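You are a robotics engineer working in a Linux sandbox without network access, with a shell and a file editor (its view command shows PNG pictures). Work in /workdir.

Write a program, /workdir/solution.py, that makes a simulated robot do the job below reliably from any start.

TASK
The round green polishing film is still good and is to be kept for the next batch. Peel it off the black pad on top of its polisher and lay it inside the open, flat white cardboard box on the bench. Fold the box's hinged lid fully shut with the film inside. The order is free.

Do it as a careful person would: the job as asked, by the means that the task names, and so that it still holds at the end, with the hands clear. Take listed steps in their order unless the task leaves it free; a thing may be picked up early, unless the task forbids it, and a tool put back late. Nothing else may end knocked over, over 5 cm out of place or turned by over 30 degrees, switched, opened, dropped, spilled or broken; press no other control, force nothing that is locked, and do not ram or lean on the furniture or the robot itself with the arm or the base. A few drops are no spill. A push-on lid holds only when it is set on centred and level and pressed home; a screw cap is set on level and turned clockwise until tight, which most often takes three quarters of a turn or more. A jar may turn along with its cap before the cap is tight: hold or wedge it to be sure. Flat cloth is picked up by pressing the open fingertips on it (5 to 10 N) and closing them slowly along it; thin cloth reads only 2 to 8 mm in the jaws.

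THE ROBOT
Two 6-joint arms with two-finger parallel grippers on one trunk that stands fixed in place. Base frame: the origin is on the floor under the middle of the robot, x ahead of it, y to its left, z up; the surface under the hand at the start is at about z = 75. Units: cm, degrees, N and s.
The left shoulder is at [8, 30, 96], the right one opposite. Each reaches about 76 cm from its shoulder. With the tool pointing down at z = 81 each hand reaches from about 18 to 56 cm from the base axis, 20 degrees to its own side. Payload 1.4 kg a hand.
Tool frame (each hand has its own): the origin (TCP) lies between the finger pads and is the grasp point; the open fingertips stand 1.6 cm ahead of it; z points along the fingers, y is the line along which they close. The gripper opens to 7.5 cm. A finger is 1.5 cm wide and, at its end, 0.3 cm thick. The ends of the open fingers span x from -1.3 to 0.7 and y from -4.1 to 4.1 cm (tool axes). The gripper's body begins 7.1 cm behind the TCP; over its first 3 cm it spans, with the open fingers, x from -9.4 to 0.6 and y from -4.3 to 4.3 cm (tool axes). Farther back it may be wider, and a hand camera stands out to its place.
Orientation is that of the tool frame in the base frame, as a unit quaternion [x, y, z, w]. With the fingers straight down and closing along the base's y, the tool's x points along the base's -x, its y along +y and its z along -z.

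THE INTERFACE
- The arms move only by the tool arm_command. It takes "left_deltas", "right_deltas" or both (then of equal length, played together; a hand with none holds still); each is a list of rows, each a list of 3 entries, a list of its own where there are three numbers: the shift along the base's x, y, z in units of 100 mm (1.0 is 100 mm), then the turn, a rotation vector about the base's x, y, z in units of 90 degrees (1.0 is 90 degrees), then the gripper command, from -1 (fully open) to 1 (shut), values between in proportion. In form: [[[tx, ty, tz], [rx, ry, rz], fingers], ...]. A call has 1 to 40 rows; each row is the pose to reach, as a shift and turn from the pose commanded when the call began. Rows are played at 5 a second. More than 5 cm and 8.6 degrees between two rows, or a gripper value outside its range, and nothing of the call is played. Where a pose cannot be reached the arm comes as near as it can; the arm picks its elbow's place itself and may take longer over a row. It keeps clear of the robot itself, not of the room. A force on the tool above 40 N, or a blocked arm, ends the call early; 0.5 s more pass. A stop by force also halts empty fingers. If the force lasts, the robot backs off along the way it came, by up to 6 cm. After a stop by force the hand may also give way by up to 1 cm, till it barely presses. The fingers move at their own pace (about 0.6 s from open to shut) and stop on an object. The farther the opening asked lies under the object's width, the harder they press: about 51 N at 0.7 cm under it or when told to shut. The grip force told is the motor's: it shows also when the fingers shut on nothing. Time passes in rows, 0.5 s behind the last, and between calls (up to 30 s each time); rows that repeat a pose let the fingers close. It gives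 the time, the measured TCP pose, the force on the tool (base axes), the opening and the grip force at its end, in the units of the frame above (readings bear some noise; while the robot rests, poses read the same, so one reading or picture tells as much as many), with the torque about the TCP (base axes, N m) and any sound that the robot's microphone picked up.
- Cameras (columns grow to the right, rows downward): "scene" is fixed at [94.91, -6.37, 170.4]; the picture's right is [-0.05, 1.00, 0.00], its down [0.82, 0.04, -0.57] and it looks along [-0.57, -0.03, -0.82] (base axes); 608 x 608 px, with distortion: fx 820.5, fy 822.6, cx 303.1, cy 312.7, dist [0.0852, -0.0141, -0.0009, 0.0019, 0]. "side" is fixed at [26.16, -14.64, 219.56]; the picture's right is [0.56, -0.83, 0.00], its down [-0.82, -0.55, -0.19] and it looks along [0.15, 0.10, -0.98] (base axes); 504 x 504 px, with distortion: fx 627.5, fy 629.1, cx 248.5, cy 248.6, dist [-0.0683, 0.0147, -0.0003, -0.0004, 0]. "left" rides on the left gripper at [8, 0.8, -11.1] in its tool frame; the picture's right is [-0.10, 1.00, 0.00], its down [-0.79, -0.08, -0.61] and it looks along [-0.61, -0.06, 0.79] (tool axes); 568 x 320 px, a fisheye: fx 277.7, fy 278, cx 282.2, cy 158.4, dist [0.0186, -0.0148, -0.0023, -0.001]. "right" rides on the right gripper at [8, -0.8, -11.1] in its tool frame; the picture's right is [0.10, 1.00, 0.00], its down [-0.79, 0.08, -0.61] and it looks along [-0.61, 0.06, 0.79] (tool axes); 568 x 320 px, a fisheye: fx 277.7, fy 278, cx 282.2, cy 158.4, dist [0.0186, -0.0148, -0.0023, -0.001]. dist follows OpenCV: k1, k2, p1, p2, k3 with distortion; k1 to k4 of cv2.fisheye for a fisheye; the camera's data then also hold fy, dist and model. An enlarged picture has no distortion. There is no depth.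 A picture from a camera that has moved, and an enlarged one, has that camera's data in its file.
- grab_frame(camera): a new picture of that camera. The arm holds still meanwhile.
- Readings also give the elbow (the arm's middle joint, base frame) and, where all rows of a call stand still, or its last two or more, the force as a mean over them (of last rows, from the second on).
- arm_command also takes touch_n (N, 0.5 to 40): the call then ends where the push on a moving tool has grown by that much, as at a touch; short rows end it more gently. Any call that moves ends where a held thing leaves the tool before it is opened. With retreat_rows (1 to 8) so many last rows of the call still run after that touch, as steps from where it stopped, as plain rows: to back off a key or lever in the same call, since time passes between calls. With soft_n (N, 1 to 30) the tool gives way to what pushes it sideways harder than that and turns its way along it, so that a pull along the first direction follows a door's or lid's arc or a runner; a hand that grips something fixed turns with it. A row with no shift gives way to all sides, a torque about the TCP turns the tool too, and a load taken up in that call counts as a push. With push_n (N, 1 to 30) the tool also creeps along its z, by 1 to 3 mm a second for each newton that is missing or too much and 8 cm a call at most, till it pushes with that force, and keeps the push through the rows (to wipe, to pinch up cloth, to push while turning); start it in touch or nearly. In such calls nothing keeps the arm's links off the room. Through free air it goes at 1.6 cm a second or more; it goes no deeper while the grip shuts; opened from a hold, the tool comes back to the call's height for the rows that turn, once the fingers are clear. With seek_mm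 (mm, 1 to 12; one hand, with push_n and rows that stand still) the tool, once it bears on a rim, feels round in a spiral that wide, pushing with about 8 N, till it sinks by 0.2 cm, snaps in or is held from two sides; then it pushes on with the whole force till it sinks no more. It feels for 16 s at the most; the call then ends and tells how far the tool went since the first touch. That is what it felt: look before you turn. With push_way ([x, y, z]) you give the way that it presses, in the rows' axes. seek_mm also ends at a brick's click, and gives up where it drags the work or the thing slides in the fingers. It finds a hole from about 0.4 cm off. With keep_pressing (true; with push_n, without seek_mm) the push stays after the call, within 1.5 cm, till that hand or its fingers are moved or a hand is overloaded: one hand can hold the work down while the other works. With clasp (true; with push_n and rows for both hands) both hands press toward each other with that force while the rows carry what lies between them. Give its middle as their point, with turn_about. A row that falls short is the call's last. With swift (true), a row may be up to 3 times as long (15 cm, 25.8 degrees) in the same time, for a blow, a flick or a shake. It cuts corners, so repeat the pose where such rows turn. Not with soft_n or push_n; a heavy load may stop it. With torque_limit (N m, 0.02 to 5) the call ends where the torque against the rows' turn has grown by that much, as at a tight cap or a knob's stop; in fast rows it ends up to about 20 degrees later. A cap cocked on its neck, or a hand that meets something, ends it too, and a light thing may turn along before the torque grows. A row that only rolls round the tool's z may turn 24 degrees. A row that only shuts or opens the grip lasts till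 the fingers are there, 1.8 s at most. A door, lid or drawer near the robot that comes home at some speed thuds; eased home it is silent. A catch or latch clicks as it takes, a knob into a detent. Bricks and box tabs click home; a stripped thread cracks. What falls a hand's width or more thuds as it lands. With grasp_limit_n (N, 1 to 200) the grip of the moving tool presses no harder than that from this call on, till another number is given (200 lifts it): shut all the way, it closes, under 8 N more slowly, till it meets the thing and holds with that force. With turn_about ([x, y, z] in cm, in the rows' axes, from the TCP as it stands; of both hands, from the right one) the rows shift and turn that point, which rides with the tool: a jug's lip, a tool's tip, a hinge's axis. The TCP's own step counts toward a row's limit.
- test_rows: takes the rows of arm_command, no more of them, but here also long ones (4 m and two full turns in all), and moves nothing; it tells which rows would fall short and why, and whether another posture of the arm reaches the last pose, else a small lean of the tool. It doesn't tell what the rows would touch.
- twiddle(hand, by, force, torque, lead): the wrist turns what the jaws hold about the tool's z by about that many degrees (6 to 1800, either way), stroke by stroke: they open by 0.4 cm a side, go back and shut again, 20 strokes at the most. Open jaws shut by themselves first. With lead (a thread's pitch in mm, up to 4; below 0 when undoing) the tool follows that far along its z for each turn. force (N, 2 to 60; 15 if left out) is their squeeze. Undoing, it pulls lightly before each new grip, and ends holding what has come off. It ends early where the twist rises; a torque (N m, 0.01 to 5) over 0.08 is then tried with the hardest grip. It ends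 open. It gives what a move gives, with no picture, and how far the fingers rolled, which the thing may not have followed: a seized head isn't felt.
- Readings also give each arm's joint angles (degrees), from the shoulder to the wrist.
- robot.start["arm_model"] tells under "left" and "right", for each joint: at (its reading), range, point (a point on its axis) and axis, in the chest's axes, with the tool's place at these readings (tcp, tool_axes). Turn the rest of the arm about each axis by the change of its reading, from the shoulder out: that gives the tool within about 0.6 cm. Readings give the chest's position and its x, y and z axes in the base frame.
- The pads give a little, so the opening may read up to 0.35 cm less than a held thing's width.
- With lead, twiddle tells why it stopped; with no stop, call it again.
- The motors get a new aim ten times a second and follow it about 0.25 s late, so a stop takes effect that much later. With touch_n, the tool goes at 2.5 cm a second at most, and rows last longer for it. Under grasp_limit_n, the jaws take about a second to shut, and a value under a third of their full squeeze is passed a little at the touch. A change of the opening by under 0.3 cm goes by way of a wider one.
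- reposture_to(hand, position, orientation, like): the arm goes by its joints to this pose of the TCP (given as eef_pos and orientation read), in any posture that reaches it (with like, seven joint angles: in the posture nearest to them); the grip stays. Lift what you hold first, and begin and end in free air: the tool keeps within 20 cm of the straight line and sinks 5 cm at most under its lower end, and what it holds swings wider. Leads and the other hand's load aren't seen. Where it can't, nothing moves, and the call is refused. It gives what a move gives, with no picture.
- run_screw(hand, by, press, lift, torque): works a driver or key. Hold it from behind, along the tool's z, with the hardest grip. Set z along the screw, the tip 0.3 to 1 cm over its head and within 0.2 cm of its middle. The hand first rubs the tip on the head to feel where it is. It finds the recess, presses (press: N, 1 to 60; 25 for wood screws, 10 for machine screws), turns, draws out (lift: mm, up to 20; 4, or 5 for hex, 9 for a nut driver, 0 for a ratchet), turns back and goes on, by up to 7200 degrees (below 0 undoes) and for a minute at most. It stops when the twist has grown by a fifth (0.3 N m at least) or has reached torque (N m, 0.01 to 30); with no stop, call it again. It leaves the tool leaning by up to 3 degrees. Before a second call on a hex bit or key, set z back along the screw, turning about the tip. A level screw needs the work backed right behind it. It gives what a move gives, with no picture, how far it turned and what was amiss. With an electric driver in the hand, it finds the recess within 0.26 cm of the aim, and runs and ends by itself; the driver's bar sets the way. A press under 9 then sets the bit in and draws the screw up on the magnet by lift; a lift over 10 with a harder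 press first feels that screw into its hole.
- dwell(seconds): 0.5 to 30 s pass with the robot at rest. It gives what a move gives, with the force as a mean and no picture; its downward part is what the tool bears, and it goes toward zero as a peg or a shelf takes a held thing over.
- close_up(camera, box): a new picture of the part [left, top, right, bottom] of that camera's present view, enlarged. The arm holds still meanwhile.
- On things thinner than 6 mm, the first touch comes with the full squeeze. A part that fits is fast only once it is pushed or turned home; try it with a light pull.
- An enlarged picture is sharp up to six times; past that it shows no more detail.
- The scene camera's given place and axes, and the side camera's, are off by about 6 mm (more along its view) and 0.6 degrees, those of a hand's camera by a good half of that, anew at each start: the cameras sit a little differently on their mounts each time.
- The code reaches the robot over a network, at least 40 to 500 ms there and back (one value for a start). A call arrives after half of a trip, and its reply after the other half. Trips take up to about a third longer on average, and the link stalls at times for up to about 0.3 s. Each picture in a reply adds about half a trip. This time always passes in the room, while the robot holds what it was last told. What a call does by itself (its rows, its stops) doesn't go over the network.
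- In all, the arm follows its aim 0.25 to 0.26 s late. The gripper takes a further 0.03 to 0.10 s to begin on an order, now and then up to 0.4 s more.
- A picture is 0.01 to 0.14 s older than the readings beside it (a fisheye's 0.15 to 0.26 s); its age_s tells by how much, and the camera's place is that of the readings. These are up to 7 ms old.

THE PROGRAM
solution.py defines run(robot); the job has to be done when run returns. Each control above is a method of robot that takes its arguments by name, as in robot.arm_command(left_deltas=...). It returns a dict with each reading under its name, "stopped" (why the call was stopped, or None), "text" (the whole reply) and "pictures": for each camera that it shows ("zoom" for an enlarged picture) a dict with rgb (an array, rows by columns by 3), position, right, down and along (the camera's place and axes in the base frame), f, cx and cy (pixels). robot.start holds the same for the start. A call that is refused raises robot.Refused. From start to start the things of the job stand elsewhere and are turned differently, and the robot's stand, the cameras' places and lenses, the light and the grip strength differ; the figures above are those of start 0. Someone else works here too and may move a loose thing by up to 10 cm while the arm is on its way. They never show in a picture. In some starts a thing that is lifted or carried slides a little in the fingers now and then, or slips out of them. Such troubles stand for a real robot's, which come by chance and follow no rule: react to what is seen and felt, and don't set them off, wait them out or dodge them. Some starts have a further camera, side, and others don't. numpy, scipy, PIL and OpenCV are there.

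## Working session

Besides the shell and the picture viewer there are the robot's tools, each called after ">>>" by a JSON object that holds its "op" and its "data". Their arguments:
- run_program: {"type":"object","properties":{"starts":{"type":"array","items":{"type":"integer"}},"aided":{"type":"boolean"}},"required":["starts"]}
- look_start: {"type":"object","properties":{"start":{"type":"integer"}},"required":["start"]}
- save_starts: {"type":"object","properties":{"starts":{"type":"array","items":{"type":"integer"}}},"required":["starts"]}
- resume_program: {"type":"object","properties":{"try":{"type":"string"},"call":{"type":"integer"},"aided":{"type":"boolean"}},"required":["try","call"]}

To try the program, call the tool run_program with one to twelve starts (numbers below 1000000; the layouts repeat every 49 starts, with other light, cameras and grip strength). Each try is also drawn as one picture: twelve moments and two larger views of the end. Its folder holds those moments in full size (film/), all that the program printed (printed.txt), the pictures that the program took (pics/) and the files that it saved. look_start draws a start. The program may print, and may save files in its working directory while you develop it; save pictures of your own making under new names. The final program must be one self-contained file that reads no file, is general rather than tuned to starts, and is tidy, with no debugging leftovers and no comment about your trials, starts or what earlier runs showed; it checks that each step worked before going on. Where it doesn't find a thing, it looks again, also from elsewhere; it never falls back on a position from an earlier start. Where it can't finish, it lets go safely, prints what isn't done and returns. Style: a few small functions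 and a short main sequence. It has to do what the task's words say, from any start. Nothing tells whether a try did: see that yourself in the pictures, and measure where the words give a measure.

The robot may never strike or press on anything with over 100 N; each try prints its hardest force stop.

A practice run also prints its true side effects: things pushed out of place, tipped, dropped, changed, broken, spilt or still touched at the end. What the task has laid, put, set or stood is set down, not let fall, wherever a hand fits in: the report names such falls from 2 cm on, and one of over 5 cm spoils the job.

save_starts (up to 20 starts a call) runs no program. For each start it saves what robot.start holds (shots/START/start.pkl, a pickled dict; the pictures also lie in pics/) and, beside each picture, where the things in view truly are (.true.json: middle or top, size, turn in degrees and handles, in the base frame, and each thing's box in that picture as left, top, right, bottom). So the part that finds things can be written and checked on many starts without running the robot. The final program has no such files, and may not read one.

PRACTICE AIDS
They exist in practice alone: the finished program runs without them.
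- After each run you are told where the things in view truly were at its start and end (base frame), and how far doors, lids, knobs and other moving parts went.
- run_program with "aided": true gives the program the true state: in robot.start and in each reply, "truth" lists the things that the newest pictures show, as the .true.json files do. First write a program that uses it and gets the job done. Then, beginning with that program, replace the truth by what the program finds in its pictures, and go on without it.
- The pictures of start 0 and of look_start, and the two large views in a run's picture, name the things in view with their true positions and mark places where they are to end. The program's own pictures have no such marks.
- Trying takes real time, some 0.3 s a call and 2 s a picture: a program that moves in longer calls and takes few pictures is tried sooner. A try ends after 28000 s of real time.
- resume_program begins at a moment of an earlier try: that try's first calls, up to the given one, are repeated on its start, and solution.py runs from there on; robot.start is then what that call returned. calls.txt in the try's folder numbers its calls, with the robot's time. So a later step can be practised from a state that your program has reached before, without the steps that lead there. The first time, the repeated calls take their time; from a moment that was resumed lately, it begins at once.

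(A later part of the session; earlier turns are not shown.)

>>> {"op": "run_program", "data": {"starts": [102,104,105,106,109,112,116,118,124,125,127,129]}}

```text
start 102: the program ran to its end; ended at 256 s after 97 calls; force stops 0; side effects: none; picture: runs/032_start102/film.png
truly, at the start (base frame, cm): polishing film middle [71.8, -6.9, 101.9]; lapping film box middle [41.7, -2.8, 75.7], turned 14.0 degrees; film box lid middle [39.0, 7.9, 82.3], turned to 125.0 degrees (shut 0.0, open 125.0); start key middle [55.4, 36.2, 87.0], slid to -0.0 (shut 0.0, open 0.1); mains switch middle [53.4, 33.4, 78.5], turned to 12.0 degrees (shut -12.0, open 12.0); waste water tub middle [51.0, -38.5, 80.0], turned -90.0 degrees; short-tailed cable coil middle [37.4, 42.3, 76.1], turned -90.0 degrees; mains switch middle [53.9, -15.2, 78.5], turned to 12.0 degrees (shut -12.0, open 12.0); mode key middle [55.4, 47.4, 87.0], slid to -0.0 (shut 0.0, open 0.1); start key middle [55.9, -12.5, 87.0], slid to -0.0 (shut 0.0, open 0.1); masking tape roll middle [59.4, 22.3, 76.0], turned -60.0 degrees; bottle cap middle [56.3, 11.7, 90.2], turned -70.0 degrees; clear key middle [55.9, -10.3, 87.0], slid to -0.0 (shut 0.0, open 0.1); front right clamp lever middle [59.7, 32.4, 104.3], turned to 112.0 degrees (shut 0.0, open 115.0); water bottle middle [56.3, 11.7, 82.8], turned -70.0 degrees; cable tail middle [52.1, 50.4, 77.2]
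truly, at the end (base frame, cm): polishing film middle [42.2, -3.1, 75.4]; lapping film box middle [41.9, -3.0, 75.7], turned 15.0 degrees; film box lid middle [41.9, -3.1, 76.5], turned to -0.0 degrees (shut 0.0, open 125.0); front left clamp lever middle [61.4, 3.6, 104.3], turned to 0.0 degrees (shut 0.0, open 115.0); bottle cap middle [56.3, 11.7, 90.2], turned -70.0 degrees; mode key middle [56.1, -1.3, 87.0], slid to -0.0 (shut 0.0, open 0.1); up key middle [56.0, -3.5, 87.0], slid to -0.0 (shut 0.0, open 0.1); down key middle [56.0, -5.8, 87.0], slid to -0.0 (shut 0.0, open 0.1); jog key middle [56.0, -8.0, 87.0], slid to -0.0 (shut 0.0, open 0.1); water bottle middle [56.3, 11.7, 82.8], turned -70.0 degrees; clear key middle [55.9, -10.3, 87.0], slid to -0.0 (shut 0.0, open 0.1); start key middle [55.9, -12.5, 87.0], slid to -0.0 (shut 0.0, open 0.1); front right clamp lever middle [61.9, -17.9, 104.3], turned to 0.0 degrees (shut 0.0, open 115.0); front right clamp lever middle [59.7, 32.4, 104.3], turned to 112.0 degrees (shut 0.0, open 115.0); rubber polishing pad middle [71.8, -6.9, 101.6], turned -90.0 degrees; platen middle [71.8, -6.9, 100.8], turned to -0.0 degrees (shut 0.0, open 360.0)
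truly, parts that move: film box lid turns from 0 (shut) to 125 (open) degrees: 125 at the start, -0 to 125 on the way, -0 at the end; start key slides from 0 (shut) to 1 (open) mm: -0 at the start, -0 to -0 on the way, -0 at the end; mains switch turns from -12 (shut) to 12 (open) degrees: 12 at the start, 12 to 12 on the way, 12 at the end; mains switch turns from -12 (shut) to 12 (open) degrees: 12 at the start, 12 to 12 on the way, 12 at the end; mode key slides from 0 (shut) to 1 (open) mm: -0 at the start, -0 to -0 on the way, -0 at the end; clear key slides from 0 (shut) to 1 (open) mm: -0 at the start, -0 to -0 on the way, -0 at the end; front right clamp lever turns from 0 (shut) to 115 (open) degrees: 112 at the start, 0 to 112 on the way, 0 at the end; jog key slides from 0 (shut) to 1 (open) mm: -0 at the start, -0 to -0 on the way, -0 at the end
Done: the film lies in the box and the lid is shut.

start 104: the program ran to its end; ended at 44 s after 22 calls; force stops 0; side effects: none; picture: runs/032_start104/film.png
truly, at the start (base frame, cm): polishing film middle [71.8, -6.9, 101.9]; lapping film box middle [42.9, -17.8, 75.7], turned 88.0 degrees; film box lid middle [31.8, -17.4, 82.3], turned to 125.0 degrees (shut 0.0, open 125.0); waste water tub middle [51.0, -38.5, 80.0], turned -90.0 degrees; mains switch middle [53.4, 33.4, 78.5], turned to 12.0 degrees (shut -12.0, open 12.0); short-tailed cable coil middle [37.4, 42.3, 76.1], turned -90.0 degrees; up key middle [55.4, 45.1, 87.0], slid to -0.0 (shut 0.0, open 0.1); mains switch middle [53.9, -15.2, 78.5], turned to 12.0 degrees (shut -12.0, open 12.0); mode key middle [55.4, 47.4, 87.0], slid to -0.0 (shut 0.0, open 0.1); start key middle [55.9, -12.5, 87.0], slid to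 -0.0 (shut 0.0, open 0.1); masking tape roll middle [59.4, 22.3, 76.0], turned -60.0 degrees; bottle cap middle [56.3, 11.7, 90.2], turned -70.0 degrees; front right clamp lever middle [59.7, 32.4, 104.3], turned to 112.0 degrees (shut 0.0, open 115.0); clear key middle [55.9, -10.3, 87.0], slid to -0.0 (shut 0.0, open 0.1); water bottle middle [56.3, 11.7, 82.8], turned -70.0 degrees; cable tail middle [52.1, 50.4, 77.2]
truly, at the end (base frame, cm): polishing film middle [71.8, -6.9, 101.9]; lapping film box middle [42.9, -17.8, 75.7], turned 88.0 degrees; film box lid middle [31.8, -17.4, 82.3], turned to 125.0 degrees (shut 0.0, open 125.0); front right clamp lever middle [61.9, -17.9, 104.3], turned to 0.0 degrees (shut 0.0, open 115.0); start key middle [55.9, -12.5, 87.0], slid to -0.0 (shut 0.0, open 0.1); clear key middle [55.9, -10.3, 87.0], slid to -0.0 (shut 0.0, open 0.1); jog key middle [56.0, -8.0, 87.0], slid to -0.0 (shut 0.0, open 0.1); down key middle [56.0, -5.8, 87.0], slid to -0.0 (shut 0.0, open 0.1); mains switch middle [53.9, -15.2, 78.5], turned to 12.0 degrees (shut -12.0, open 12.0); platen crank middle [71.1, -7.2, 100.0], turned to 0.0 degrees (shut 0.0, open 360.0); up key middle [56.0, -3.5, 87.0], slid to -0.0 (shut 0.0, open 0.1); rubber polishing pad middle [71.8, -6.9, 101.6], turned -90.0 degrees; platen middle [71.8, -6.9, 100.8], turned to -0.0 degrees (shut 0.0, open 360.0); waste water tub middle [51.0, -38.5, 80.0], turned -90.0 degrees; mode key middle [56.1, -1.3, 87.0], slid to -0.0 (shut 0.0, open 0.1); front left clamp lever middle [61.4, 3.6, 104.3], turned to 0.0 degrees (shut 0.0, open 115.0)
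truly, parts that move: film box lid turns from 0 (shut) to 125 (open) degrees: 125 at the start, 125 to 125 on the way, 125 at the end; mains switch turns from -12 (shut) to 12 (open) degrees: 12 at the start, 12 to 12 on the way, 12 at the end; up key slides from 0 (shut) to 1 (open) mm: -0 at the start, -0 to -0 on the way, -0 at the end; mains switch turns from -12 (shut) to 12 (open) degrees: 12 at the start, 12 to 12 on the way, 12 at the end; mode key slides from 0 (shut) to 1 (open) mm: -0 at the start, -0 to -0 on the way, -0 at the end; start key slides from 0 (shut) to 1 (open) mm: -0 at the start, -0 to -0 on the way, -0 at the end; front right clamp lever turns from 0 (shut) to 115 (open) degrees: 112 at the start, 0 to 112 on the way, 0 at the end; clear key slides from 0 (shut) to 1 (open) mm: -0 at the start, -0 to -0 on the way, -0 at the end
Not done: the film is not in the box and the lid is not shut (the film is not on its pad).

start 105: the program ran to its end; ended at 210 s after 97 calls; force stops 0; side effects: none; picture: runs/032_start105/film.png
truly, at the start (base frame, cm): polishing film middle [61.8, 3.1, 101.9]; lapping film box middle [31.4, 4.7, 75.7], turned -179.0 degrees; film box lid middle [31.7, -6.4, 82.3], turned to 125.0 degrees (shut 0.0, open 125.0); waste water tub middle [41.0, -28.5, 80.0], turned -90.0 degrees; bottle cap middle [46.3, 21.7, 90.2], turned -70.0 degrees; water bottle middle [46.3, 21.7, 82.8], turned -70.0 degrees; masking tape roll middle [49.4, 32.3, 76.0], turned -60.0 degrees; mains switch middle [43.4, 43.4, 78.5], turned to 12.0 degrees (shut -12.0, open 12.0); start key middle [45.4, 46.2, 87.0], slid to -0.0 (shut 0.0, open 0.1); clear key middle [45.4, 48.4, 87.0], slid to -0.0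 (shut 0.0, open 0.1); water bottle middle [56.0, -40.5, 82.8], turned -70.0 degrees; jog key middle [45.4, 50.6, 87.0], slid to -0.0 (shut 0.0, open 0.1); mode key middle [46.1, 8.7, 87.0], slid to -0.0 (shut 0.0, open 0.1); front right clamp lever middle [49.7, 42.4, 104.3], turned to 112.0 degrees (shut 0.0, open 115.0); down key middle [45.4, 52.9, 87.0], slid to -0.0 (shut 0.0, open 0.1); up key middle [46.0, 6.5, 87.0], slid to -0.0 (shut 0.0, open 0.1)
truly, at the end (base frame, cm): polishing film middle [31.7, 5.1, 75.4]; lapping film box middle [31.4, 4.8, 75.7], turned -179.0 degrees; film box lid middle [31.4, 4.9, 76.5], turned to -0.0 degrees (shut 0.0, open 125.0); front right clamp lever middle [51.9, -7.9, 104.3], turned to 0.0 degrees (shut 0.0, open 115.0); clear key middle [45.9, -0.3, 87.0], slid to -0.0 (shut 0.0, open 0.1); jog key middle [46.0, 2.0, 87.0], slid to -0.0 (shut 0.0, open 0.1); start key middle [45.9, -2.5, 87.0], slid to -0.0 (shut 0.0, open 0.1); down key middle [46.0, 4.2, 87.0], slid to -0.0 (shut 0.0, open 0.1); front left clamp lever middle [51.4, 13.6, 104.3], turned to 0.0 degrees (shut 0.0, open 115.0); up key middle [46.0, 6.5, 87.0], slid to -0.0 (shut 0.0, open 0.1); mode key middle [46.1, 8.7, 87.0], slid to -0.0 (shut 0.0, open 0.1); platen crank middle [61.1, 2.8, 100.0], turned to 0.0 degrees (shut 0.0, open 360.0); rubber polishing pad middle [61.8, 3.1, 101.6], turned -90.0 degrees; platen middle [61.8, 3.1, 100.8], turned to -0.0 degrees (shut 0.0, open 360.0); mains switch middle [43.9, -5.2, 78.5], turned to 12.0 degrees (shut -12.0, open 12.0); bottle cap middle [46.3, 21.7, 90.2], turned -70.0 degrees
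truly, parts that move: film box lid turns from 0 (shut) to 125 (open) degrees: 125 at the start, -0 to 125 on the way, -0 at the end; mains switch turns from -12 (shut) to 12 (open) degrees: 12 at the start, 12 to 12 on the way, 12 at the end; start key slides from 0 (shut) to 1 (open) mm: -0 at the start, -0 to -0 on the way, -0 at the end; clear key slides from 0 (shut) to 1 (open) mm: -0 at the start, -0 to -0 on the way, -0 at the end; jog key slides from 0 (shut) to 1 (open) mm: -0 at the start, -0 to -0 on the way, -0 at the end; mode key slides from 0 (shut) to 1 (open) mm: -0 at the start, -0 to -0 on the way, -0 at the end; front right clamp lever turns from 0 (shut) to 115 (open) degrees: 112 at the start, 0 to 112 on the way, 0 at the end; down key slides from 0 (shut) to 1 (open) mm: -0 at the start, -0 to -0 on the way, -0 at the end
Done: the film lies in the box and the lid is shut.

start 106: the program ran to its end; ended at 216 s after 105 calls; force stops 0; side effects: none; picture: runs/032_start106/film.png
truly, at the start (base frame, cm): polishing film middle [71.8, -6.9, 101.9]; lapping film box middle [42.5, -14.5, 75.7], turned 90.0 degrees; film box lid middle [31.4, -14.6, 82.3], turned to 125.0 degrees (shut 0.0, open 125.0); start key middle [55.4, 36.2, 87.0], slid to -0.0 (shut 0.0, open 0.1); mains switch middle [53.4, 33.4, 78.5], turned to 12.0 degrees (shut -12.0, open 12.0); waste water tub middle [51.0, -38.5, 80.0], turned -90.0 degrees; short-tailed cable coil middle [37.4, 42.3, 76.1], turned -90.0 degrees; clear key middle [55.4, 38.4, 87.0], slid to -0.0 (shut 0.0, open 0.1); jog key middle [55.4, 40.6, 87.0], slid to -0.0 (shut 0.0, open 0.1); down key middle [55.4, 42.9, 87.0], slid to -0.0 (shut 0.0, open 0.1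); up key middle [55.4, 45.1, 87.0], slid to -0.0 (shut 0.0, open 0.1); mains switch middle [53.9, -15.2, 78.5], turned to 12.0 degrees (shut -12.0, open 12.0); mode key middle [55.4, 47.4, 87.0], slid to -0.0 (shut 0.0, open 0.1); start key middle [55.9, -12.5, 87.0], slid to -0.0 (shut 0.0, open 0.1); masking tape roll middle [59.4, 22.3, 76.0], turned -60.0 degrees; bottle cap middle [56.3, 11.7, 90.2], turned -70.0 degrees
truly, at the end (base frame, cm): polishing film middle [43.1, -14.8, 75.4]; lapping film box middle [42.9, -14.5, 75.7], turned 90.0 degrees; film box lid middle [43.0, -14.5, 76.5], turned to -0.0 degrees (shut 0.0, open 125.0); front right clamp lever middle [61.9, -17.9, 104.3], turned to 0.0 degrees (shut 0.0, open 115.0); start key middle [55.9, -12.5, 87.0], slid to -0.0 (shut 0.0, open 0.1); clear key middle [55.9, -10.3, 87.0], slid to -0.0 (shut 0.0, open 0.1); jog key middle [56.0, -8.0, 87.0], slid to -0.0 (shut 0.0, open 0.1); down key middle [56.0, -5.8, 87.0], slid to -0.0 (shut 0.0, open 0.1); up key middle [56.0, -3.5, 87.0], slid to -0.0 (shut 0.0, open 0.1); mains switch middle [53.9, -15.2, 78.5], turned to 12.0 degrees (shut -12.0, open 12.0); mode key middle [56.1, -1.3, 87.0], slid to -0.0 (shut 0.0, open 0.1); platen crank middle [71.1, -7.2, 100.0], turned to 0.0 degrees (shut 0.0, open 360.0); rubber polishing pad middle [71.8, -7.0, 101.6], turned -90.0 degrees; waste water tub middle [51.0, -38.5, 80.0], turned -90.0 degrees; platen middle [71.8, -6.9, 100.8], turned to -0.0 degrees (shut 0.0, open 360.0); front left clamp lever middle [61.4, 3.6, 104.3], turned to 0.0 degrees (shut 0.0, open 115.0)
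truly, parts that move: film box lid turns from 0 (shut) to 125 (open) degrees: 125 at the start, -0 to 125 on the way, -0 at the end; start key slides from 0 (shut) to 1 (open) mm: -0 at the start, -0 to -0 on the way, -0 at the end; mains switch turns from -12 (shut) to 12 (open) degrees: 12 at the start, 12 to 12 on the way, 12 at the end; clear key slides from 0 (shut) to 1 (open) mm: -0 at the start, -0 to -0 on the way, -0 at the end; jog key slides from 0 (shut) to 1 (open) mm: -0 at the start, -0 to -0 on the way, -0 at the end; down key slides from 0 (shut) to 1 (open) mm: -0 at the start, -0 to -0 on the way, -0 at the end; up key slides from 0 (shut) to 1 (open) mm: -0 at the start, -0 to -0 on the way, -0 at the end; mains switch turns from -12 (shut) to 12 (open) degrees: 12 at the start, 12 to 12 on the way, 12 at the end
Done: the film lies in the box and the lid is shut.

start 109: the program ran to its end; ended at 242 s after 102 calls; force stops 0; side effects: none; picture: runs/032_start109/film.png
truly, at the start (base frame, cm): polishing film middle [71.8, -6.9, 101.9]; lapping film box middle [41.2, -1.4, 75.7], turned -7.0 degrees; film box lid middle [42.5, 9.6, 82.3], turned to 125.0 degrees (shut 0.0, open 125.0); waste water tub middle [51.0, -38.5, 80.0], turned -90.0 degrees; mains switch middle [53.4, 33.4, 78.5], turned to 12.0 degrees (shut -12.0, open 12.0); short-tailed cable coil middle [37.4, 42.3, 76.1], turned -90.0 degrees; up key middle [55.4, 45.1, 87.0], slid to -0.0 (shut 0.0, open 0.1); mains switch middle [53.9, -15.2, 78.5], turned to 12.0 degrees (shut -12.0, open 12.0); mode key middle [55.4, 47.4, 87.0], slid to -0.0 (shut 0.0, open 0.1); start key middle [55.9, -12.5, 87.0], slid to -0.0 (shut 0.0, open 0.1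); masking tape roll middle [59.4, 22.3, 76.0], turned -60.0 degrees; bottle cap middle [56.3, 11.7, 90.2], turned -70.0 degrees; front right clamp lever middle [59.7, 32.4, 104.3], turned to 112.0 degrees (shut 0.0, open 115.0); clear key middle [55.9, -10.3, 87.0], slid to -0.0 (shut 0.0, open 0.1); water bottle middle [56.3, 11.7, 82.8], turned -70.0 degrees; cable tail middle [52.1, 50.4, 77.2]
truly, at the end (base frame, cm): polishing film middle [41.7, -1.5, 75.4]; lapping film box middle [41.4, -1.8, 75.7], turned -6.0 degrees; film box lid middle [41.4, -1.9, 76.5], turned to -0.0 degrees (shut 0.0, open 125.0); front left clamp lever middle [61.4, 3.6, 104.3], turned to 0.0 degrees (shut 0.0, open 115.0); bottle cap middle [56.3, 11.7, 90.2], turned -70.0 degrees; mode key middle [56.1, -1.3, 87.0], slid to -0.0 (shut 0.0, open 0.1); up key middle [56.0, -3.5, 87.0], slid to -0.0 (shut 0.0, open 0.1); down key middle [56.0, -5.8, 87.0], slid to -0.0 (shut 0.0, open 0.1); jog key middle [56.0, -8.0, 87.0], slid to -0.0 (shut 0.0, open 0.1); water bottle middle [56.3, 11.7, 82.8], turned -70.0 degrees; clear key middle [55.9, -10.3, 87.0], slid to -0.0 (shut 0.0, open 0.1); start key middle [55.9, -12.5, 87.0], slid to -0.0 (shut 0.0, open 0.1); front right clamp lever middle [59.7, 32.4, 104.3], turned to 112.0 degrees (shut 0.0, open 115.0); front right clamp lever middle [61.9, -17.9, 104.3], turned to 0.0 degrees (shut 0.0, open 115.0); rubber polishing pad middle [71.8, -6.9, 101.6], turned -90.0 degrees; platen middle [71.8, -6.9, 100.8], turned to -0.0 degrees (shut 0.0, open 360.0)
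truly, parts that move: film box lid turns from 0 (shut) to 125 (open) degrees: 125 at the start, -0 to 125 on the way, -0 at the end; mains switch turns from -12 (shut) to 12 (open) degrees: 12 at the start, 12 to 12 on the way, 12 at the end; up key slides from 0 (shut) to 1 (open) mm: -0 at the start, -0 to -0 on the way, -0 at the end; mains switch turns from -12 (shut) to 12 (open) degrees: 12 at the start, 12 to 12 on the way, 12 at the end; mode key slides from 0 (shut) to 1 (open) mm: -0 at the start, -0 to -0 on the way, -0 at the end; start key slides from 0 (shut) to 1 (open) mm: -0 at the start, -0 to -0 on the way, -0 at the end; front right clamp lever turns from 0 (shut) to 115 (open) degrees: 112 at the start, 0 to 112 on the way, 0 at the end; clear key slides from 0 (shut) to 1 (open) mm: -0 at the start, -0 to -0 on the way, -0 at the end
Done: the film lies in the box and the lid is shut.

start 112: the program ran to its end; ended at 186 s after 90 calls; force stops 0; side effects: none; picture: runs/032_start112/film.png
truly, at the start (base frame, cm): polishing film middle [71.8, -6.9, 101.9]; lapping film box middle [42.0, -14.6, 75.7], turned 24.0 degrees; film box lid middle [37.6, -4.5, 82.3], turned to 125.0 degrees (shut 0.0, open 125.0); start key middle [55.4, 36.2, 87.0], slid to -0.0 (shut 0.0, open 0.1); mains switch middle [53.4, 33.4, 78.5], turned to 12.0 degrees (shut -12.0, open 12.0); waste water tub middle [51.0, -38.5, 80.0], turned -90.0 degrees; short-tailed cable coil middle [37.4, 42.3, 76.1], turned -90.0 degrees; mains switch middle [53.9, -15.2, 78.5], turned to 12.0 degrees (shut -12.0, open 12.0); start key middle [55.9, -12.5, 87.0], slid to -0.0 (shut 0.0, open 0.1); masking tape roll middle [59.4, 22.3, 76.0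], turned -60.0 degrees; bottle cap middle [56.3, 11.7, 90.2], turned -70.0 degrees; clear key middle [55.9, -10.3, 87.0], slid to -0.0 (shut 0.0, open 0.1); front right clamp lever middle [59.7, 32.4, 104.3], turned to 112.0 degrees (shut 0.0, open 115.0); water bottle middle [56.3, 11.7, 82.8], turned -70.0 degrees; cable tail middle [52.1, 50.4, 77.2]; jog key middle [56.0, -8.0, 87.0], slid to -0.0 (shut 0.0, open 0.1)
truly, at the end (base frame, cm): polishing film middle [42.8, -14.5, 75.4]; lapping film box middle [42.5, -14.6, 75.7], turned 24.0 degrees; film box lid middle [42.5, -14.7, 76.5], turned to -0.0 degrees (shut 0.0, open 125.0); front right clamp lever middle [61.9, -17.9, 104.3], turned to 0.0 degrees (shut 0.0, open 115.0); start key middle [55.9, -12.5, 87.0], slid to -0.0 (shut 0.0, open 0.1); clear key middle [55.9, -10.3, 87.0], slid to -0.0 (shut 0.0, open 0.1); jog key middle [56.0, -8.0, 87.0], slid to -0.0 (shut 0.0, open 0.1); down key middle [56.0, -5.8, 87.0], slid to -0.0 (shut 0.0, open 0.1); mains switch middle [53.9, -15.2, 78.5], turned to 12.0 degrees (shut -12.0, open 12.0); up key middle [56.0, -3.5, 87.0], slid to -0.0 (shut 0.0, open 0.1); mode key middle [56.1, -1.3, 87.0], slid to -0.0 (shut 0.0, open 0.1); waste water tub middle [51.0, -38.5, 80.0], turned -90.0 degrees; platen crank middle [71.1, -7.2, 100.0], turned to 0.0 degrees (shut 0.0, open 360.0); rubber polishing pad middle [71.7, -7.0, 101.6], turned -90.0 degrees; platen middle [71.8, -6.9, 100.8], turned to -0.0 degrees (shut 0.0, open 360.0); front left clamp lever middle [61.4, 3.6, 104.3], turned to 0.0 degrees (shut 0.0, open 115.0)
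truly, parts that move: film box lid turns from 0 (shut) to 125 (open) degrees: 125 at the start, -0 to 125 on the way, -0 at the end; start key slides from 0 (shut) to 1 (open) mm: -0 at the start, -0 to -0 on the way, -0 at the end; mains switch turns from -12 (shut) to 12 (open) degrees: 12 at the start, 12 to 12 on the way, 12 at the end; mains switch turns from -12 (shut) to 12 (open) degrees: 12 at the start, 12 to 12 on the way, 12 at the end; clear key slides from 0 (shut) to 1 (open) mm: -0 at the start, -0 to -0 on the way, -0 at the end; front right clamp lever turns from 0 (shut) to 115 (open) degrees: 112 at the start, 0 to 112 on the way, 0 at the end; jog key slides from 0 (shut) to 1 (open) mm: -0 at the start, -0 to -0 on the way, -0 at the end; down key slides from 0 (shut) to 1 (open) mm: -0 at the start, -0 to -0 on the way, -0 at the end
Done: the film lies in the box and the lid is shut.

start 116: the program ran to its end; ended at 236 s after 97 calls; force stops 0; side effects: none; picture: runs/032_start116/film.png
truly, at the start (base frame, cm): polishing film middle [71.8, -6.9, 101.9]; lapping film box middle [42.0, -0.1, 75.7], turned 18.0 degrees; film box lid middle [38.6, 10.4, 82.3], turned to 125.0 degrees (shut 0.0, open 125.0); waste water tub middle [51.0, -38.5, 80.0], turned -90.0 degrees; mains switch middle [53.4, 33.4, 78.5], turned to 12.0 degrees (shut -12.0, open 12.0); short-tailed cable coil middle [37.4, 42.3, 76.1], turned -90.0 degrees; mains switch middle [53.9, -15.2, 78.5], turned to 12.0 degrees (shut -12.0, open 12.0); mode key middle [55.4, 47.4, 87.0], slid to -0.0 (shut 0.0, open 0.1); start key middle [55.9, -12.5, 87.0], slid to -0.0 (shut 0.0, open 0.1); masking tape roll middle [59.4, 22.3, 76.0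], turned -60.0 degrees; bottle cap middle [56.3, 11.7, 90.2], turned -70.0 degrees; clear key middle [55.9, -10.3, 87.0], slid to -0.0 (shut 0.0, open 0.1); front right clamp lever middle [59.7, 32.4, 104.3], turned to 112.0 degrees (shut 0.0, open 115.0); water bottle middle [56.3, 11.7, 82.8], turned -70.0 degrees; cable tail middle [52.1, 50.4, 77.2]; jog key middle [56.0, -8.0, 87.0], slid to -0.0 (shut 0.0, open 0.1)
truly, at the end (base frame, cm): polishing film middle [42.6, -0.3, 75.4]; lapping film box middle [42.3, -0.4, 75.7], turned 18.0 degrees; film box lid middle [42.3, -0.5, 76.5], turned to -0.0 degrees (shut 0.0, open 125.0); front left clamp lever middle [61.4, 3.6, 104.3], turned to 0.0 degrees (shut 0.0, open 115.0); bottle cap middle [56.3, 11.7, 90.2], turned -70.0 degrees; mode key middle [56.1, -1.3, 87.0], slid to -0.0 (shut 0.0, open 0.1); up key middle [56.0, -3.5, 87.0], slid to -0.0 (shut 0.0, open 0.1); down key middle [56.0, -5.8, 87.0], slid to -0.0 (shut 0.0, open 0.1); jog key middle [56.0, -8.0, 87.0], slid to -0.0 (shut 0.0, open 0.1); water bottle middle [56.3, 11.7, 82.8], turned -70.0 degrees; clear key middle [55.9, -10.3, 87.0], slid to -0.0 (shut 0.0, open 0.1); start key middle [55.9, -12.5, 87.0], slid to -0.0 (shut 0.0, open 0.1); front right clamp lever middle [59.7, 32.4, 104.3], turned to 112.0 degrees (shut 0.0, open 115.0); rubber polishing pad middle [71.8, -6.9, 101.6], turned -90.0 degrees; front right clamp lever middle [61.9, -17.9, 104.3], turned to 0.0 degrees (shut 0.0, open 115.0); platen middle [71.8, -6.9, 100.8], turned to -0.0 degrees (shut 0.0, open 360.0)
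truly, parts that move: film box lid turns from 0 (shut) to 125 (open) degrees: 125 at the start, -0 to 125 on the way, -0 at the end; mains switch turns from -12 (shut) to 12 (open) degrees: 12 at the start, 12 to 12 on the way, 12 at the end; mains switch turns from -12 (shut) to 12 (open) degrees: 12 at the start, 12 to 12 on the way, 12 at the end; mode key slides from 0 (shut) to 1 (open) mm: -0 at the start, -0 to -0 on the way, -0 at the end; start key slides from 0 (shut) to 1 (open) mm: -0 at the start, -0 to -0 on the way, -0 at the end; clear key slides from 0 (shut) to 1 (open) mm: -0 at the start, -0 to -0 on the way, -0 at the end; front right clamp lever turns from 0 (shut) to 115 (open) degrees: 112 at the start, 0 to 112 on the way, 0 at the end; jog key slides from 0 (shut) to 1 (open) mm: -0 at the start, -0 to -0 on the way, -0 at the end
Done: the film lies in the box and the lid is shut.

start 118: the program ran to its end; ended at 197 s after 94 calls; force stops 0; side effects: none; picture: runs/032_start118/film.png
truly, at the start (base frame, cm): polishing film middle [71.8, -6.9, 101.9]; lapping film box middle [44.1, -12.1, 75.7], turned 91.0 degrees; film box lid middle [33.0, -12.3, 82.3], turned to 125.0 degrees (shut 0.0, open 125.0); waste water tub middle [51.0, -38.5, 80.0], turned -90.0 degrees; mains switch middle [53.4, 33.4, 78.5], turned to 12.0 degrees (shut -12.0, open 12.0); short-tailed cable coil middle [37.4, 42.3, 76.1], turned -90.0 degrees; mains switch middle [53.9, -15.2, 78.5], turned to 12.0 degrees (shut -12.0, open 12.0); mode key middle [55.4, 47.4, 87.0], slid to -0.0 (shut 0.0, open 0.1); start key middle [55.9, -12.5, 87.0], slid to -0.0 (shut 0.0, open 0.1); masking tape roll middle [59.4, 22.3, 76.0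], turned -60.0 degrees; bottle cap middle [56.3, 11.7, 90.2], turned -70.0 degrees; front right clamp lever middle [59.7, 32.4, 104.3], turned to 112.0 degrees (shut 0.0, open 115.0); clear key middle [55.9, -10.3, 87.0], slid to -0.0 (shut 0.0, open 0.1); water bottle middle [56.3, 11.7, 82.8], turned -70.0 degrees; cable tail middle [52.1, 50.4, 77.2]; jog key middle [56.0, -8.0, 87.0], slid to -0.0 (shut 0.0, open 0.1)
truly, at the end (base frame, cm): polishing film middle [44.7, -11.9, 75.4]; lapping film box middle [44.4, -12.1, 75.7], turned 91.0 degrees; film box lid middle [44.5, -12.1, 76.5], turned to -0.0 degrees (shut 0.0, open 125.0); front right clamp lever middle [61.9, -17.9, 104.3], turned to 0.0 degrees (shut 0.0, open 115.0); start key middle [55.9, -12.5, 87.0], slid to -0.0 (shut 0.0, open 0.1); clear key middle [55.9, -10.3, 87.0], slid to -0.0 (shut 0.0, open 0.1); jog key middle [56.0, -8.0, 87.0], slid to -0.0 (shut 0.0, open 0.1); down key middle [56.0, -5.8, 87.0], slid to -0.0 (shut 0.0, open 0.1); up key middle [56.0, -3.5, 87.0], slid to -0.0 (shut 0.0, open 0.1); platen crank middle [71.1, -7.2, 100.0], turned to 0.0 degrees (shut 0.0, open 360.0); mode key middle [56.1, -1.3, 87.0], slid to -0.0 (shut 0.0, open 0.1); mains switch middle [53.9, -15.2, 78.5], turned to 12.0 degrees (shut -12.0, open 12.0); rubber polishing pad middle [71.8, -6.9, 101.6], turned -90.0 degrees; platen middle [71.8, -6.9, 100.8], turned to -0.0 degrees (shut 0.0, open 360.0); front left clamp lever middle [61.4, 3.6, 104.3], turned to 0.0 degrees (shut 0.0, open 115.0); second fibre polisher middle [68.6, -7.2, 91.2], turned -91.0 degrees
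truly, parts that move: film box lid turns from 0 (shut) to 125 (open) degrees: 125 at the start, -0 to 125 on the way, -0 at the end; mains switch turns from -12 (shut) to 12 (open) degrees: 12 at the start, 12 to 12 on the way, 12 at the end; mains switch turns from -12 (shut) to 12 (open) degrees: 12 at the start, 12 to 12 on the way, 12 at the end; mode key slides from 0 (shut) to 1 (open) mm: -0 at the start, -0 to -0 on the way, -0 at the end; start key slides from 0 (shut) to 1 (open) mm: -0 at the start, -0 to -0 on the way, -0 at the end; front right clamp lever turns from 0 (shut) to 115 (open) degrees: 112 at the start, 0 to 112 on the way, 0 at the end; clear key slides from 0 (shut) to 1 (open) mm: -0 at the start, -0 to -0 on the way, -0 at the end; jog key slides from 0 (shut) to 1 (open) mm: -0 at the start, -0 to -0 on the way, -0 at the end
Done: the film lies in the box and the lid is shut.

start 124: the program ran to its end; ended at 248 s after 111 calls; force stops 0; side effects: none; picture: runs/032_start124/film.png
truly, at the start (base frame, cm): polishing film middle [71.8, -1.9, 101.9]; lapping film box middle [43.0, 1.8, 75.7], turned 30.0 degrees; film box lid middle [37.4, 11.4, 82.3], turned to 125.0 degrees (shut 0.0, open 125.0); waste water tub middle [51.0, -33.5, 80.0], turned -90.0 degrees; mains switch middle [53.4, 38.4, 78.5], turned to 12.0 degrees (shut -12.0, open 12.0); start key middle [55.4, 41.2, 87.0], slid to -0.0 (shut 0.0, open 0.1); clear key middle [55.4, 43.4, 87.0], slid to -0.0 (shut 0.0, open 0.1); bottle cap middle [56.3, 16.7, 90.2], turned -70.0 degrees; short-tailed cable coil middle [37.4, 47.3, 76.1], turned -90.0 degrees; water bottle middle [56.3, 16.7, 82.8], turned -70.0 degrees; jog key middle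 [55.4, 45.6, 87.0], slid to -0.0 (shut 0.0, open 0.1); masking tape roll middle [59.4, 27.3, 76.0], turned -60.0 degrees; down key middle [55.4, 47.9, 87.0], slid to -0.0 (shut 0.0, open 0.1); up key middle [55.4, 50.1, 87.0], slid to -0.0 (shut 0.0, open 0.1); mains switch middle [53.9, -10.2, 78.5], turned to 12.0 degrees (shut -12.0, open 12.0); front right clamp lever middle [59.7, 37.4, 104.3], turned to 112.0 degrees (shut 0.0, open 115.0)
truly, at the end (base frame, cm): polishing film middle [43.3, 2.1, 75.4]; lapping film box middle [43.2, 1.6, 75.7], turned 30.0 degrees; film box lid middle [43.3, 1.5, 76.5], turned to -0.0 degrees (shut 0.0, open 125.0); front left clamp lever middle [61.4, 8.6, 104.3], turned to 0.0 degrees (shut 0.0, open 115.0); bottle cap middle [56.3, 16.7, 90.2], turned -70.0 degrees; mode key middle [56.1, 3.7, 87.0], slid to -0.0 (shut 0.0, open 0.1); up key middle [56.0, 1.5, 87.0], slid to -0.0 (shut 0.0, open 0.1); down key middle [56.0, -0.8, 87.0], slid to -0.0 (shut 0.0, open 0.1); jog key middle [56.0, -3.0, 87.0], slid to -0.0 (shut 0.0, open 0.1); clear key middle [55.9, -5.3, 87.0], slid to -0.0 (shut 0.0, open 0.1); water bottle middle [56.3, 16.7, 82.8], turned -70.0 degrees; start key middle [55.9, -7.5, 87.0], slid to -0.0 (shut 0.0, open 0.1); front right clamp lever middle [61.9, -12.9, 104.3], turned to 0.0 degrees (shut 0.0, open 115.0); rubber polishing pad middle [71.8, -2.0, 101.6], turned -90.0 degrees; platen middle [71.8, -1.9, 100.8], turned to -0.0 degrees (shut 0.0, open 360.0); second fibre polisher middle [68.6, -2.2, 91.2], turned -91.0 degrees
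truly, parts that move: film box lid turns from 0 (shut) to 125 (open) degrees: 125 at the start, -0 to 125 on the way, -0 at the end; mains switch turns from -12 (shut) to 12 (open) degrees: 12 at the start, 12 to 12 on the way, 12 at the end; start key slides from 0 (shut) to 1 (open) mm: -0 at the start, -0 to -0 on the way, -0 at the end; clear key slides from 0 (shut) to 1 (open) mm: -0 at the start, -0 to -0 on the way, -0 at the end; jog key slides from 0 (shut) to 1 (open) mm: -0 at the start, -0 to -0 on the way, -0 at the end; down key slides from 0 (shut) to 1 (open) mm: -0 at the start, -0 to -0 on the way, -0 at the end; up key slides from 0 (shut) to 1 (open) mm: -0 at the start, -0 to -0 on the way, -0 at the end; mains switch turns from -12 (shut) to 12 (open) degrees: 12 at the start, 12 to 12 on the way, 12 at the end
Done: the film lies in the box and the lid is shut.

start 125: the program ran to its end; ended at 187 s after 91 calls; force stops 0; side effects: none; picture: runs/032_start125/film.png
truly, at the start (base frame, cm): polishing film middle [66.8, 3.1, 101.9]; lapping film box middle [37.7, 6.3, 75.7], turned 157.0 degrees; film box lid middle [33.4, -3.9, 82.3], turned to 125.0 degrees (shut 0.0, open 125.0); waste water tub middle [46.0, -28.5, 80.0], turned -90.0 degrees; bottle cap middle [51.3, 21.7, 90.2], turned -70.0 degrees; water bottle middle [51.3, 21.7, 82.8], turned -70.0 degrees; mains switch middle [48.4, 43.4, 78.5], turned to 12.0 degrees (shut -12.0, open 12.0); start key middle [50.4, 46.2, 87.0], slid to -0.0 (shut 0.0, open 0.1); masking tape roll middle [54.4, 32.3, 76.0], turned -60.0 degrees; clear key middle [50.4, 48.4, 87.0], slid to -0.0 (shut 0.0, open 0.1); jog key middle [50.4, 50.6, 87.0], slid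 to -0.0 (shut 0.0, open 0.1); bottle cap middle [61.0, -40.5, 90.2], turned -70.0 degrees; mode key middle [51.1, 8.7, 87.0], slid to -0.0 (shut 0.0, open 0.1); water bottle middle [61.0, -40.5, 82.8], turned -70.0 degrees; front right clamp lever middle [54.7, 42.4, 104.3], turned to 112.0 degrees (shut 0.0, open 115.0); down key middle [50.4, 52.9, 87.0], slid to -0.0 (shut 0.0, open 0.1)
truly, at the end (base frame, cm): polishing film middle [38.7, 6.1, 75.4]; lapping film box middle [38.4, 6.2, 75.7], turned 157.0 degrees; film box lid middle [38.4, 6.3, 76.5], turned to -0.0 degrees (shut 0.0, open 125.0); front left clamp lever middle [56.4, 13.6, 104.3], turned to 0.0 degrees (shut 0.0, open 115.0); bottle cap middle [51.3, 21.7, 90.2], turned -70.0 degrees; mode key middle [51.1, 8.7, 87.0], slid to -0.0 (shut 0.0, open 0.1); up key middle [51.0, 6.5, 87.0], slid to -0.0 (shut 0.0, open 0.1); down key middle [51.0, 4.2, 87.0], slid to -0.0 (shut 0.0, open 0.1); jog key middle [51.0, 2.0, 87.0], slid to -0.0 (shut 0.0, open 0.1); clear key middle [50.9, -0.3, 87.0], slid to -0.0 (shut 0.0, open 0.1); start key middle [50.9, -2.5, 87.0], slid to -0.0 (shut 0.0, open 0.1); front right clamp lever middle [56.9, -7.9, 104.3], turned to 0.0 degrees (shut 0.0, open 115.0); water bottle middle [51.3, 21.7, 82.8], turned -70.0 degrees; rubber polishing pad middle [66.8, 3.1, 101.6], turned -90.0 degrees; platen middle [66.8, 3.1, 100.8], turned to -0.0 degrees (shut 0.0, open 360.0); second fibre polisher middle [63.6, 2.8, 91.2], turned -91.0 degrees
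truly, parts that move: film box lid turns from 0 (shut) to 125 (open) degrees: 125 at the start, -0 to 125 on the way, -0 at the end; mains switch turns from -12 (shut) to 12 (open) degrees: 12 at the start, 12 to 12 on the way, 12 at the end; start key slides from 0 (shut) to 1 (open) mm: -0 at the start, -0 to -0 on the way, -0 at the end; clear key slides from 0 (shut) to 1 (open) mm: -0 at the start, -0 to -0 on the way, -0 at the end; jog key slides from 0 (shut) to 1 (open) mm: -0 at the start, -0 to -0 on the way, -0 at the end; mode key slides from 0 (shut) to 1 (open) mm: -0 at the start, -0 to -0 on the way, -0 at the end; front right clamp lever turns from 0 (shut) to 115 (open) degrees: 112 at the start, 0 to 112 on the way, 0 at the end; down key slides from 0 (shut) to 1 (open) mm: -0 at the start, -0 to -0 on the way, -0 at the end
Done: the film lies in the box and the lid is shut.

start 127: the program ran to its end; ended at 193 s after 91 calls; force stops 0; side effects: none; picture: runs/032_start127/film.png
truly, at the start (base frame, cm): polishing film middle [66.8, -1.9, 101.9]; lapping film box middle [35.3, -0.8, 75.7], turned -180.0 degrees; film box lid middle [35.4, -11.9, 82.3], turned to 125.0 degrees (shut 0.0, open 125.0); waste water tub middle [46.0, -33.5, 80.0], turned -90.0 degrees; bottle cap middle [51.3, 16.7, 90.2], turned -70.0 degrees; jog key middle [50.4, 45.6, 87.0], slid to -0.0 (shut 0.0, open 0.1); water bottle middle [51.3, 16.7, 82.8], turned -70.0 degrees; masking tape roll middle [54.4, 27.3, 76.0], turned -60.0 degrees; down key middle [50.4, 47.9, 87.0], slid to -0.0 (shut 0.0, open 0.1); short-tailed cable coil middle [32.4, 47.3, 76.1], turned -90.0 degrees; up key middle [50.4, 50.1, 87.0], slid to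 -0.0 (shut 0.0, open 0.1); front right clamp lever middle [54.7, 37.4, 104.3], turned to 112.0 degrees (shut 0.0, open 115.0); mains switch middle [48.9, -10.2, 78.5], turned to 12.0 degrees (shut -12.0, open 12.0); mode key middle [50.4, 52.4, 87.0], slid to -0.0 (shut 0.0, open 0.1); start key middle [50.9, -7.5, 87.0], slid to -0.0 (shut 0.0, open 0.1); bottle cap middle [61.0, -45.5, 90.2], turned -70.0 degrees
truly, at the end (base frame, cm): polishing film middle [35.6, -0.4, 75.4]; lapping film box middle [35.3, -0.8, 75.7], turned -180.0 degrees; film box lid middle [35.3, -0.7, 76.5], turned to -0.0 degrees (shut 0.0, open 125.0); front right clamp lever middle [56.9, -12.9, 104.3], turned to 0.0 degrees (shut 0.0, open 115.0); start key middle [50.9, -7.5, 87.0], slid to -0.0 (shut 0.0, open 0.1); clear key middle [50.9, -5.3, 87.0], slid to -0.0 (shut 0.0, open 0.1); jog key middle [51.0, -3.0, 87.0], slid to -0.0 (shut 0.0, open 0.1); down key middle [51.0, -0.8, 87.0], slid to -0.0 (shut 0.0, open 0.1); up key middle [51.0, 1.5, 87.0], slid to -0.0 (shut 0.0, open 0.1); front left clamp lever middle [56.4, 8.6, 104.3], turned to 0.0 degrees (shut 0.0, open 115.0); mode key middle [51.1, 3.7, 87.0], slid to -0.0 (shut 0.0, open 0.1); platen crank middle [66.1, -2.2, 100.0], turned to 0.0 degrees (shut 0.0, open 360.0); rubber polishing pad middle [66.7, -1.9, 101.6], turned -90.0 degrees; platen middle [66.8, -1.9, 100.8], turned to -0.0 degrees (shut 0.0, open 360.0); mains switch middle [48.9, -10.2, 78.5], turned to 12.0 degrees (shut -12.0, open 12.0); second fibre polisher middle [63.6, -2.2, 91.2], turned -91.0 degrees
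truly, parts that move: film box lid turns from 0 (shut) to 125 (open) degrees: 125 at the start, -0 to 125 on the way, -0 at the end; jog key slides from 0 (shut) to 1 (open) mm: -0 at the start, -0 to -0 on the way, -0 at the end; down key slides from 0 (shut) to 1 (open) mm: -0 at the start, -0 to -0 on the way, -0 at the end; up key slides from 0 (shut) to 1 (open) mm: -0 at the start, -0 to -0 on the way, -0 at the end; front right clamp lever turns from 0 (shut) to 115 (open) degrees: 112 at the start, 0 to 112 on the way, 0 at the end; mains switch turns from -12 (shut) to 12 (open) degrees: 12 at the start, 12 to 12 on the way, 12 at the end; mode key slides from 0 (shut) to 1 (open) mm: -0 at the start, -0 to -0 on the way, -0 at the end; start key slides from 0 (shut) to 1 (open) mm: -0 at the start, -0 to -0 on the way, -0 at the end
Done: the film lies in the box and the lid is shut.

start 129: the program ran to its end; ended at 222 s after 101 calls; force stops 0; side effects: none; picture: runs/032_start129/film.png
truly, at the start (base frame, cm): polishing film middle [71.8, -6.9, 101.9]; lapping film box middle [45.1, -3.5, 75.7], turned 4.0 degrees; film box lid middle [44.3, 7.5, 82.3], turned to 125.0 degrees (shut 0.0, open 125.0); start key middle [55.4, 36.2, 87.0], slid to -0.0 (shut 0.0, open 0.1); waste water tub middle [51.0, -38.5, 80.0], turned -90.0 degrees; mains switch middle [53.4, 33.4, 78.5], turned to 12.0 degrees (shut -12.0, open 12.0); short-tailed cable coil middle [37.4, 42.3, 76.1], turned -90.0 degrees; mains switch middle [53.9, -15.2, 78.5], turned to 12.0 degrees (shut -12.0, open 12.0); start key middle [55.9, -12.5, 87.0], slid to -0.0 (shut 0.0, open 0.1); masking tape roll middle [59.4, 22.3, 76.0], turned -60.0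 degrees; bottle cap middle [56.3, 11.7, 90.2], turned -70.0 degrees; front right clamp lever middle [59.7, 32.4, 104.3], turned to 112.0 degrees (shut 0.0, open 115.0); clear key middle [55.9, -10.3, 87.0], slid to -0.0 (shut 0.0, open 0.1); water bottle middle [56.3, 11.7, 82.8], turned -70.0 degrees; cable tail middle [52.1, 50.4, 77.2]; jog key middle [56.0, -8.0, 87.0], slid to -0.0 (shut 0.0, open 0.1)
truly, at the end (base frame, cm): polishing film middle [45.1, -3.4, 75.4]; lapping film box middle [45.2, -3.6, 75.7], turned 4.0 degrees; film box lid middle [45.2, -3.7, 76.5], turned to -0.0 degrees (shut 0.0, open 125.0); front left clamp lever middle [61.4, 3.6, 104.3], turned to 0.0 degrees (shut 0.0, open 115.0); bottle cap middle [56.3, 11.7, 90.2], turned -70.0 degrees; mode key middle [56.1, -1.3, 87.0], slid to -0.0 (shut 0.0, open 0.1); up key middle [56.0, -3.5, 87.0], slid to -0.0 (shut 0.0, open 0.1); down key middle [56.0, -5.8, 87.0], slid to -0.0 (shut 0.0, open 0.1); water bottle middle [56.3, 11.7, 82.8], turned -70.0 degrees; jog key middle [56.0, -8.0, 87.0], slid to -0.0 (shut 0.0, open 0.1); clear key middle [55.9, -10.3, 87.0], slid to -0.0 (shut 0.0, open 0.1); start key middle [55.9, -12.5, 87.0], slid to -0.0 (shut 0.0, open 0.1); front right clamp lever middle [59.7, 32.4, 104.3], turned to 112.0 degrees (shut 0.0, open 115.0); rubber polishing pad middle [71.8, -6.9, 101.6], turned -90.0 degrees; platen middle [71.8, -6.9, 100.8], turned to -0.0 degrees (shut 0.0, open 360.0); front right clamp lever middle [61.9, -17.9, 104.3], turned to 0.0 degrees (shut 0.0, open 115.0)
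truly, parts that move: film box lid turns from 0 (shut) to 125 (open) degrees: 125 at the start, -0 to 125 on the way, -0 at the end; start key slides from 0 (shut) to 1 (open) mm: -0 at the start, -0 to -0 on the way, -0 at the end; mains switch turns from -12 (shut) to 12 (open) degrees: 12 at the start, 12 to 12 on the way, 12 at the end; mains switch turns from -12 (shut) to 12 (open) degrees: 12 at the start, 12 to 12 on the way, 12 at the end; front right clamp lever turns from 0 (shut) to 115 (open) degrees: 112 at the start, 0 to 112 on the way, 0 at the end; clear key slides from 0 (shut) to 1 (open) mm: -0 at the start, -0 to -0 on the way, -0 at the end; jog key slides from 0 (shut) to 1 (open) mm: -0 at the start, -0 to -0 on the way, -0 at the end; down key slides from 0 (shut) to 1 (open) mm: -0 at the start, -0 to -0 on the way, -0 at the end
Done: the film lies in the box and the lid is shut.
```

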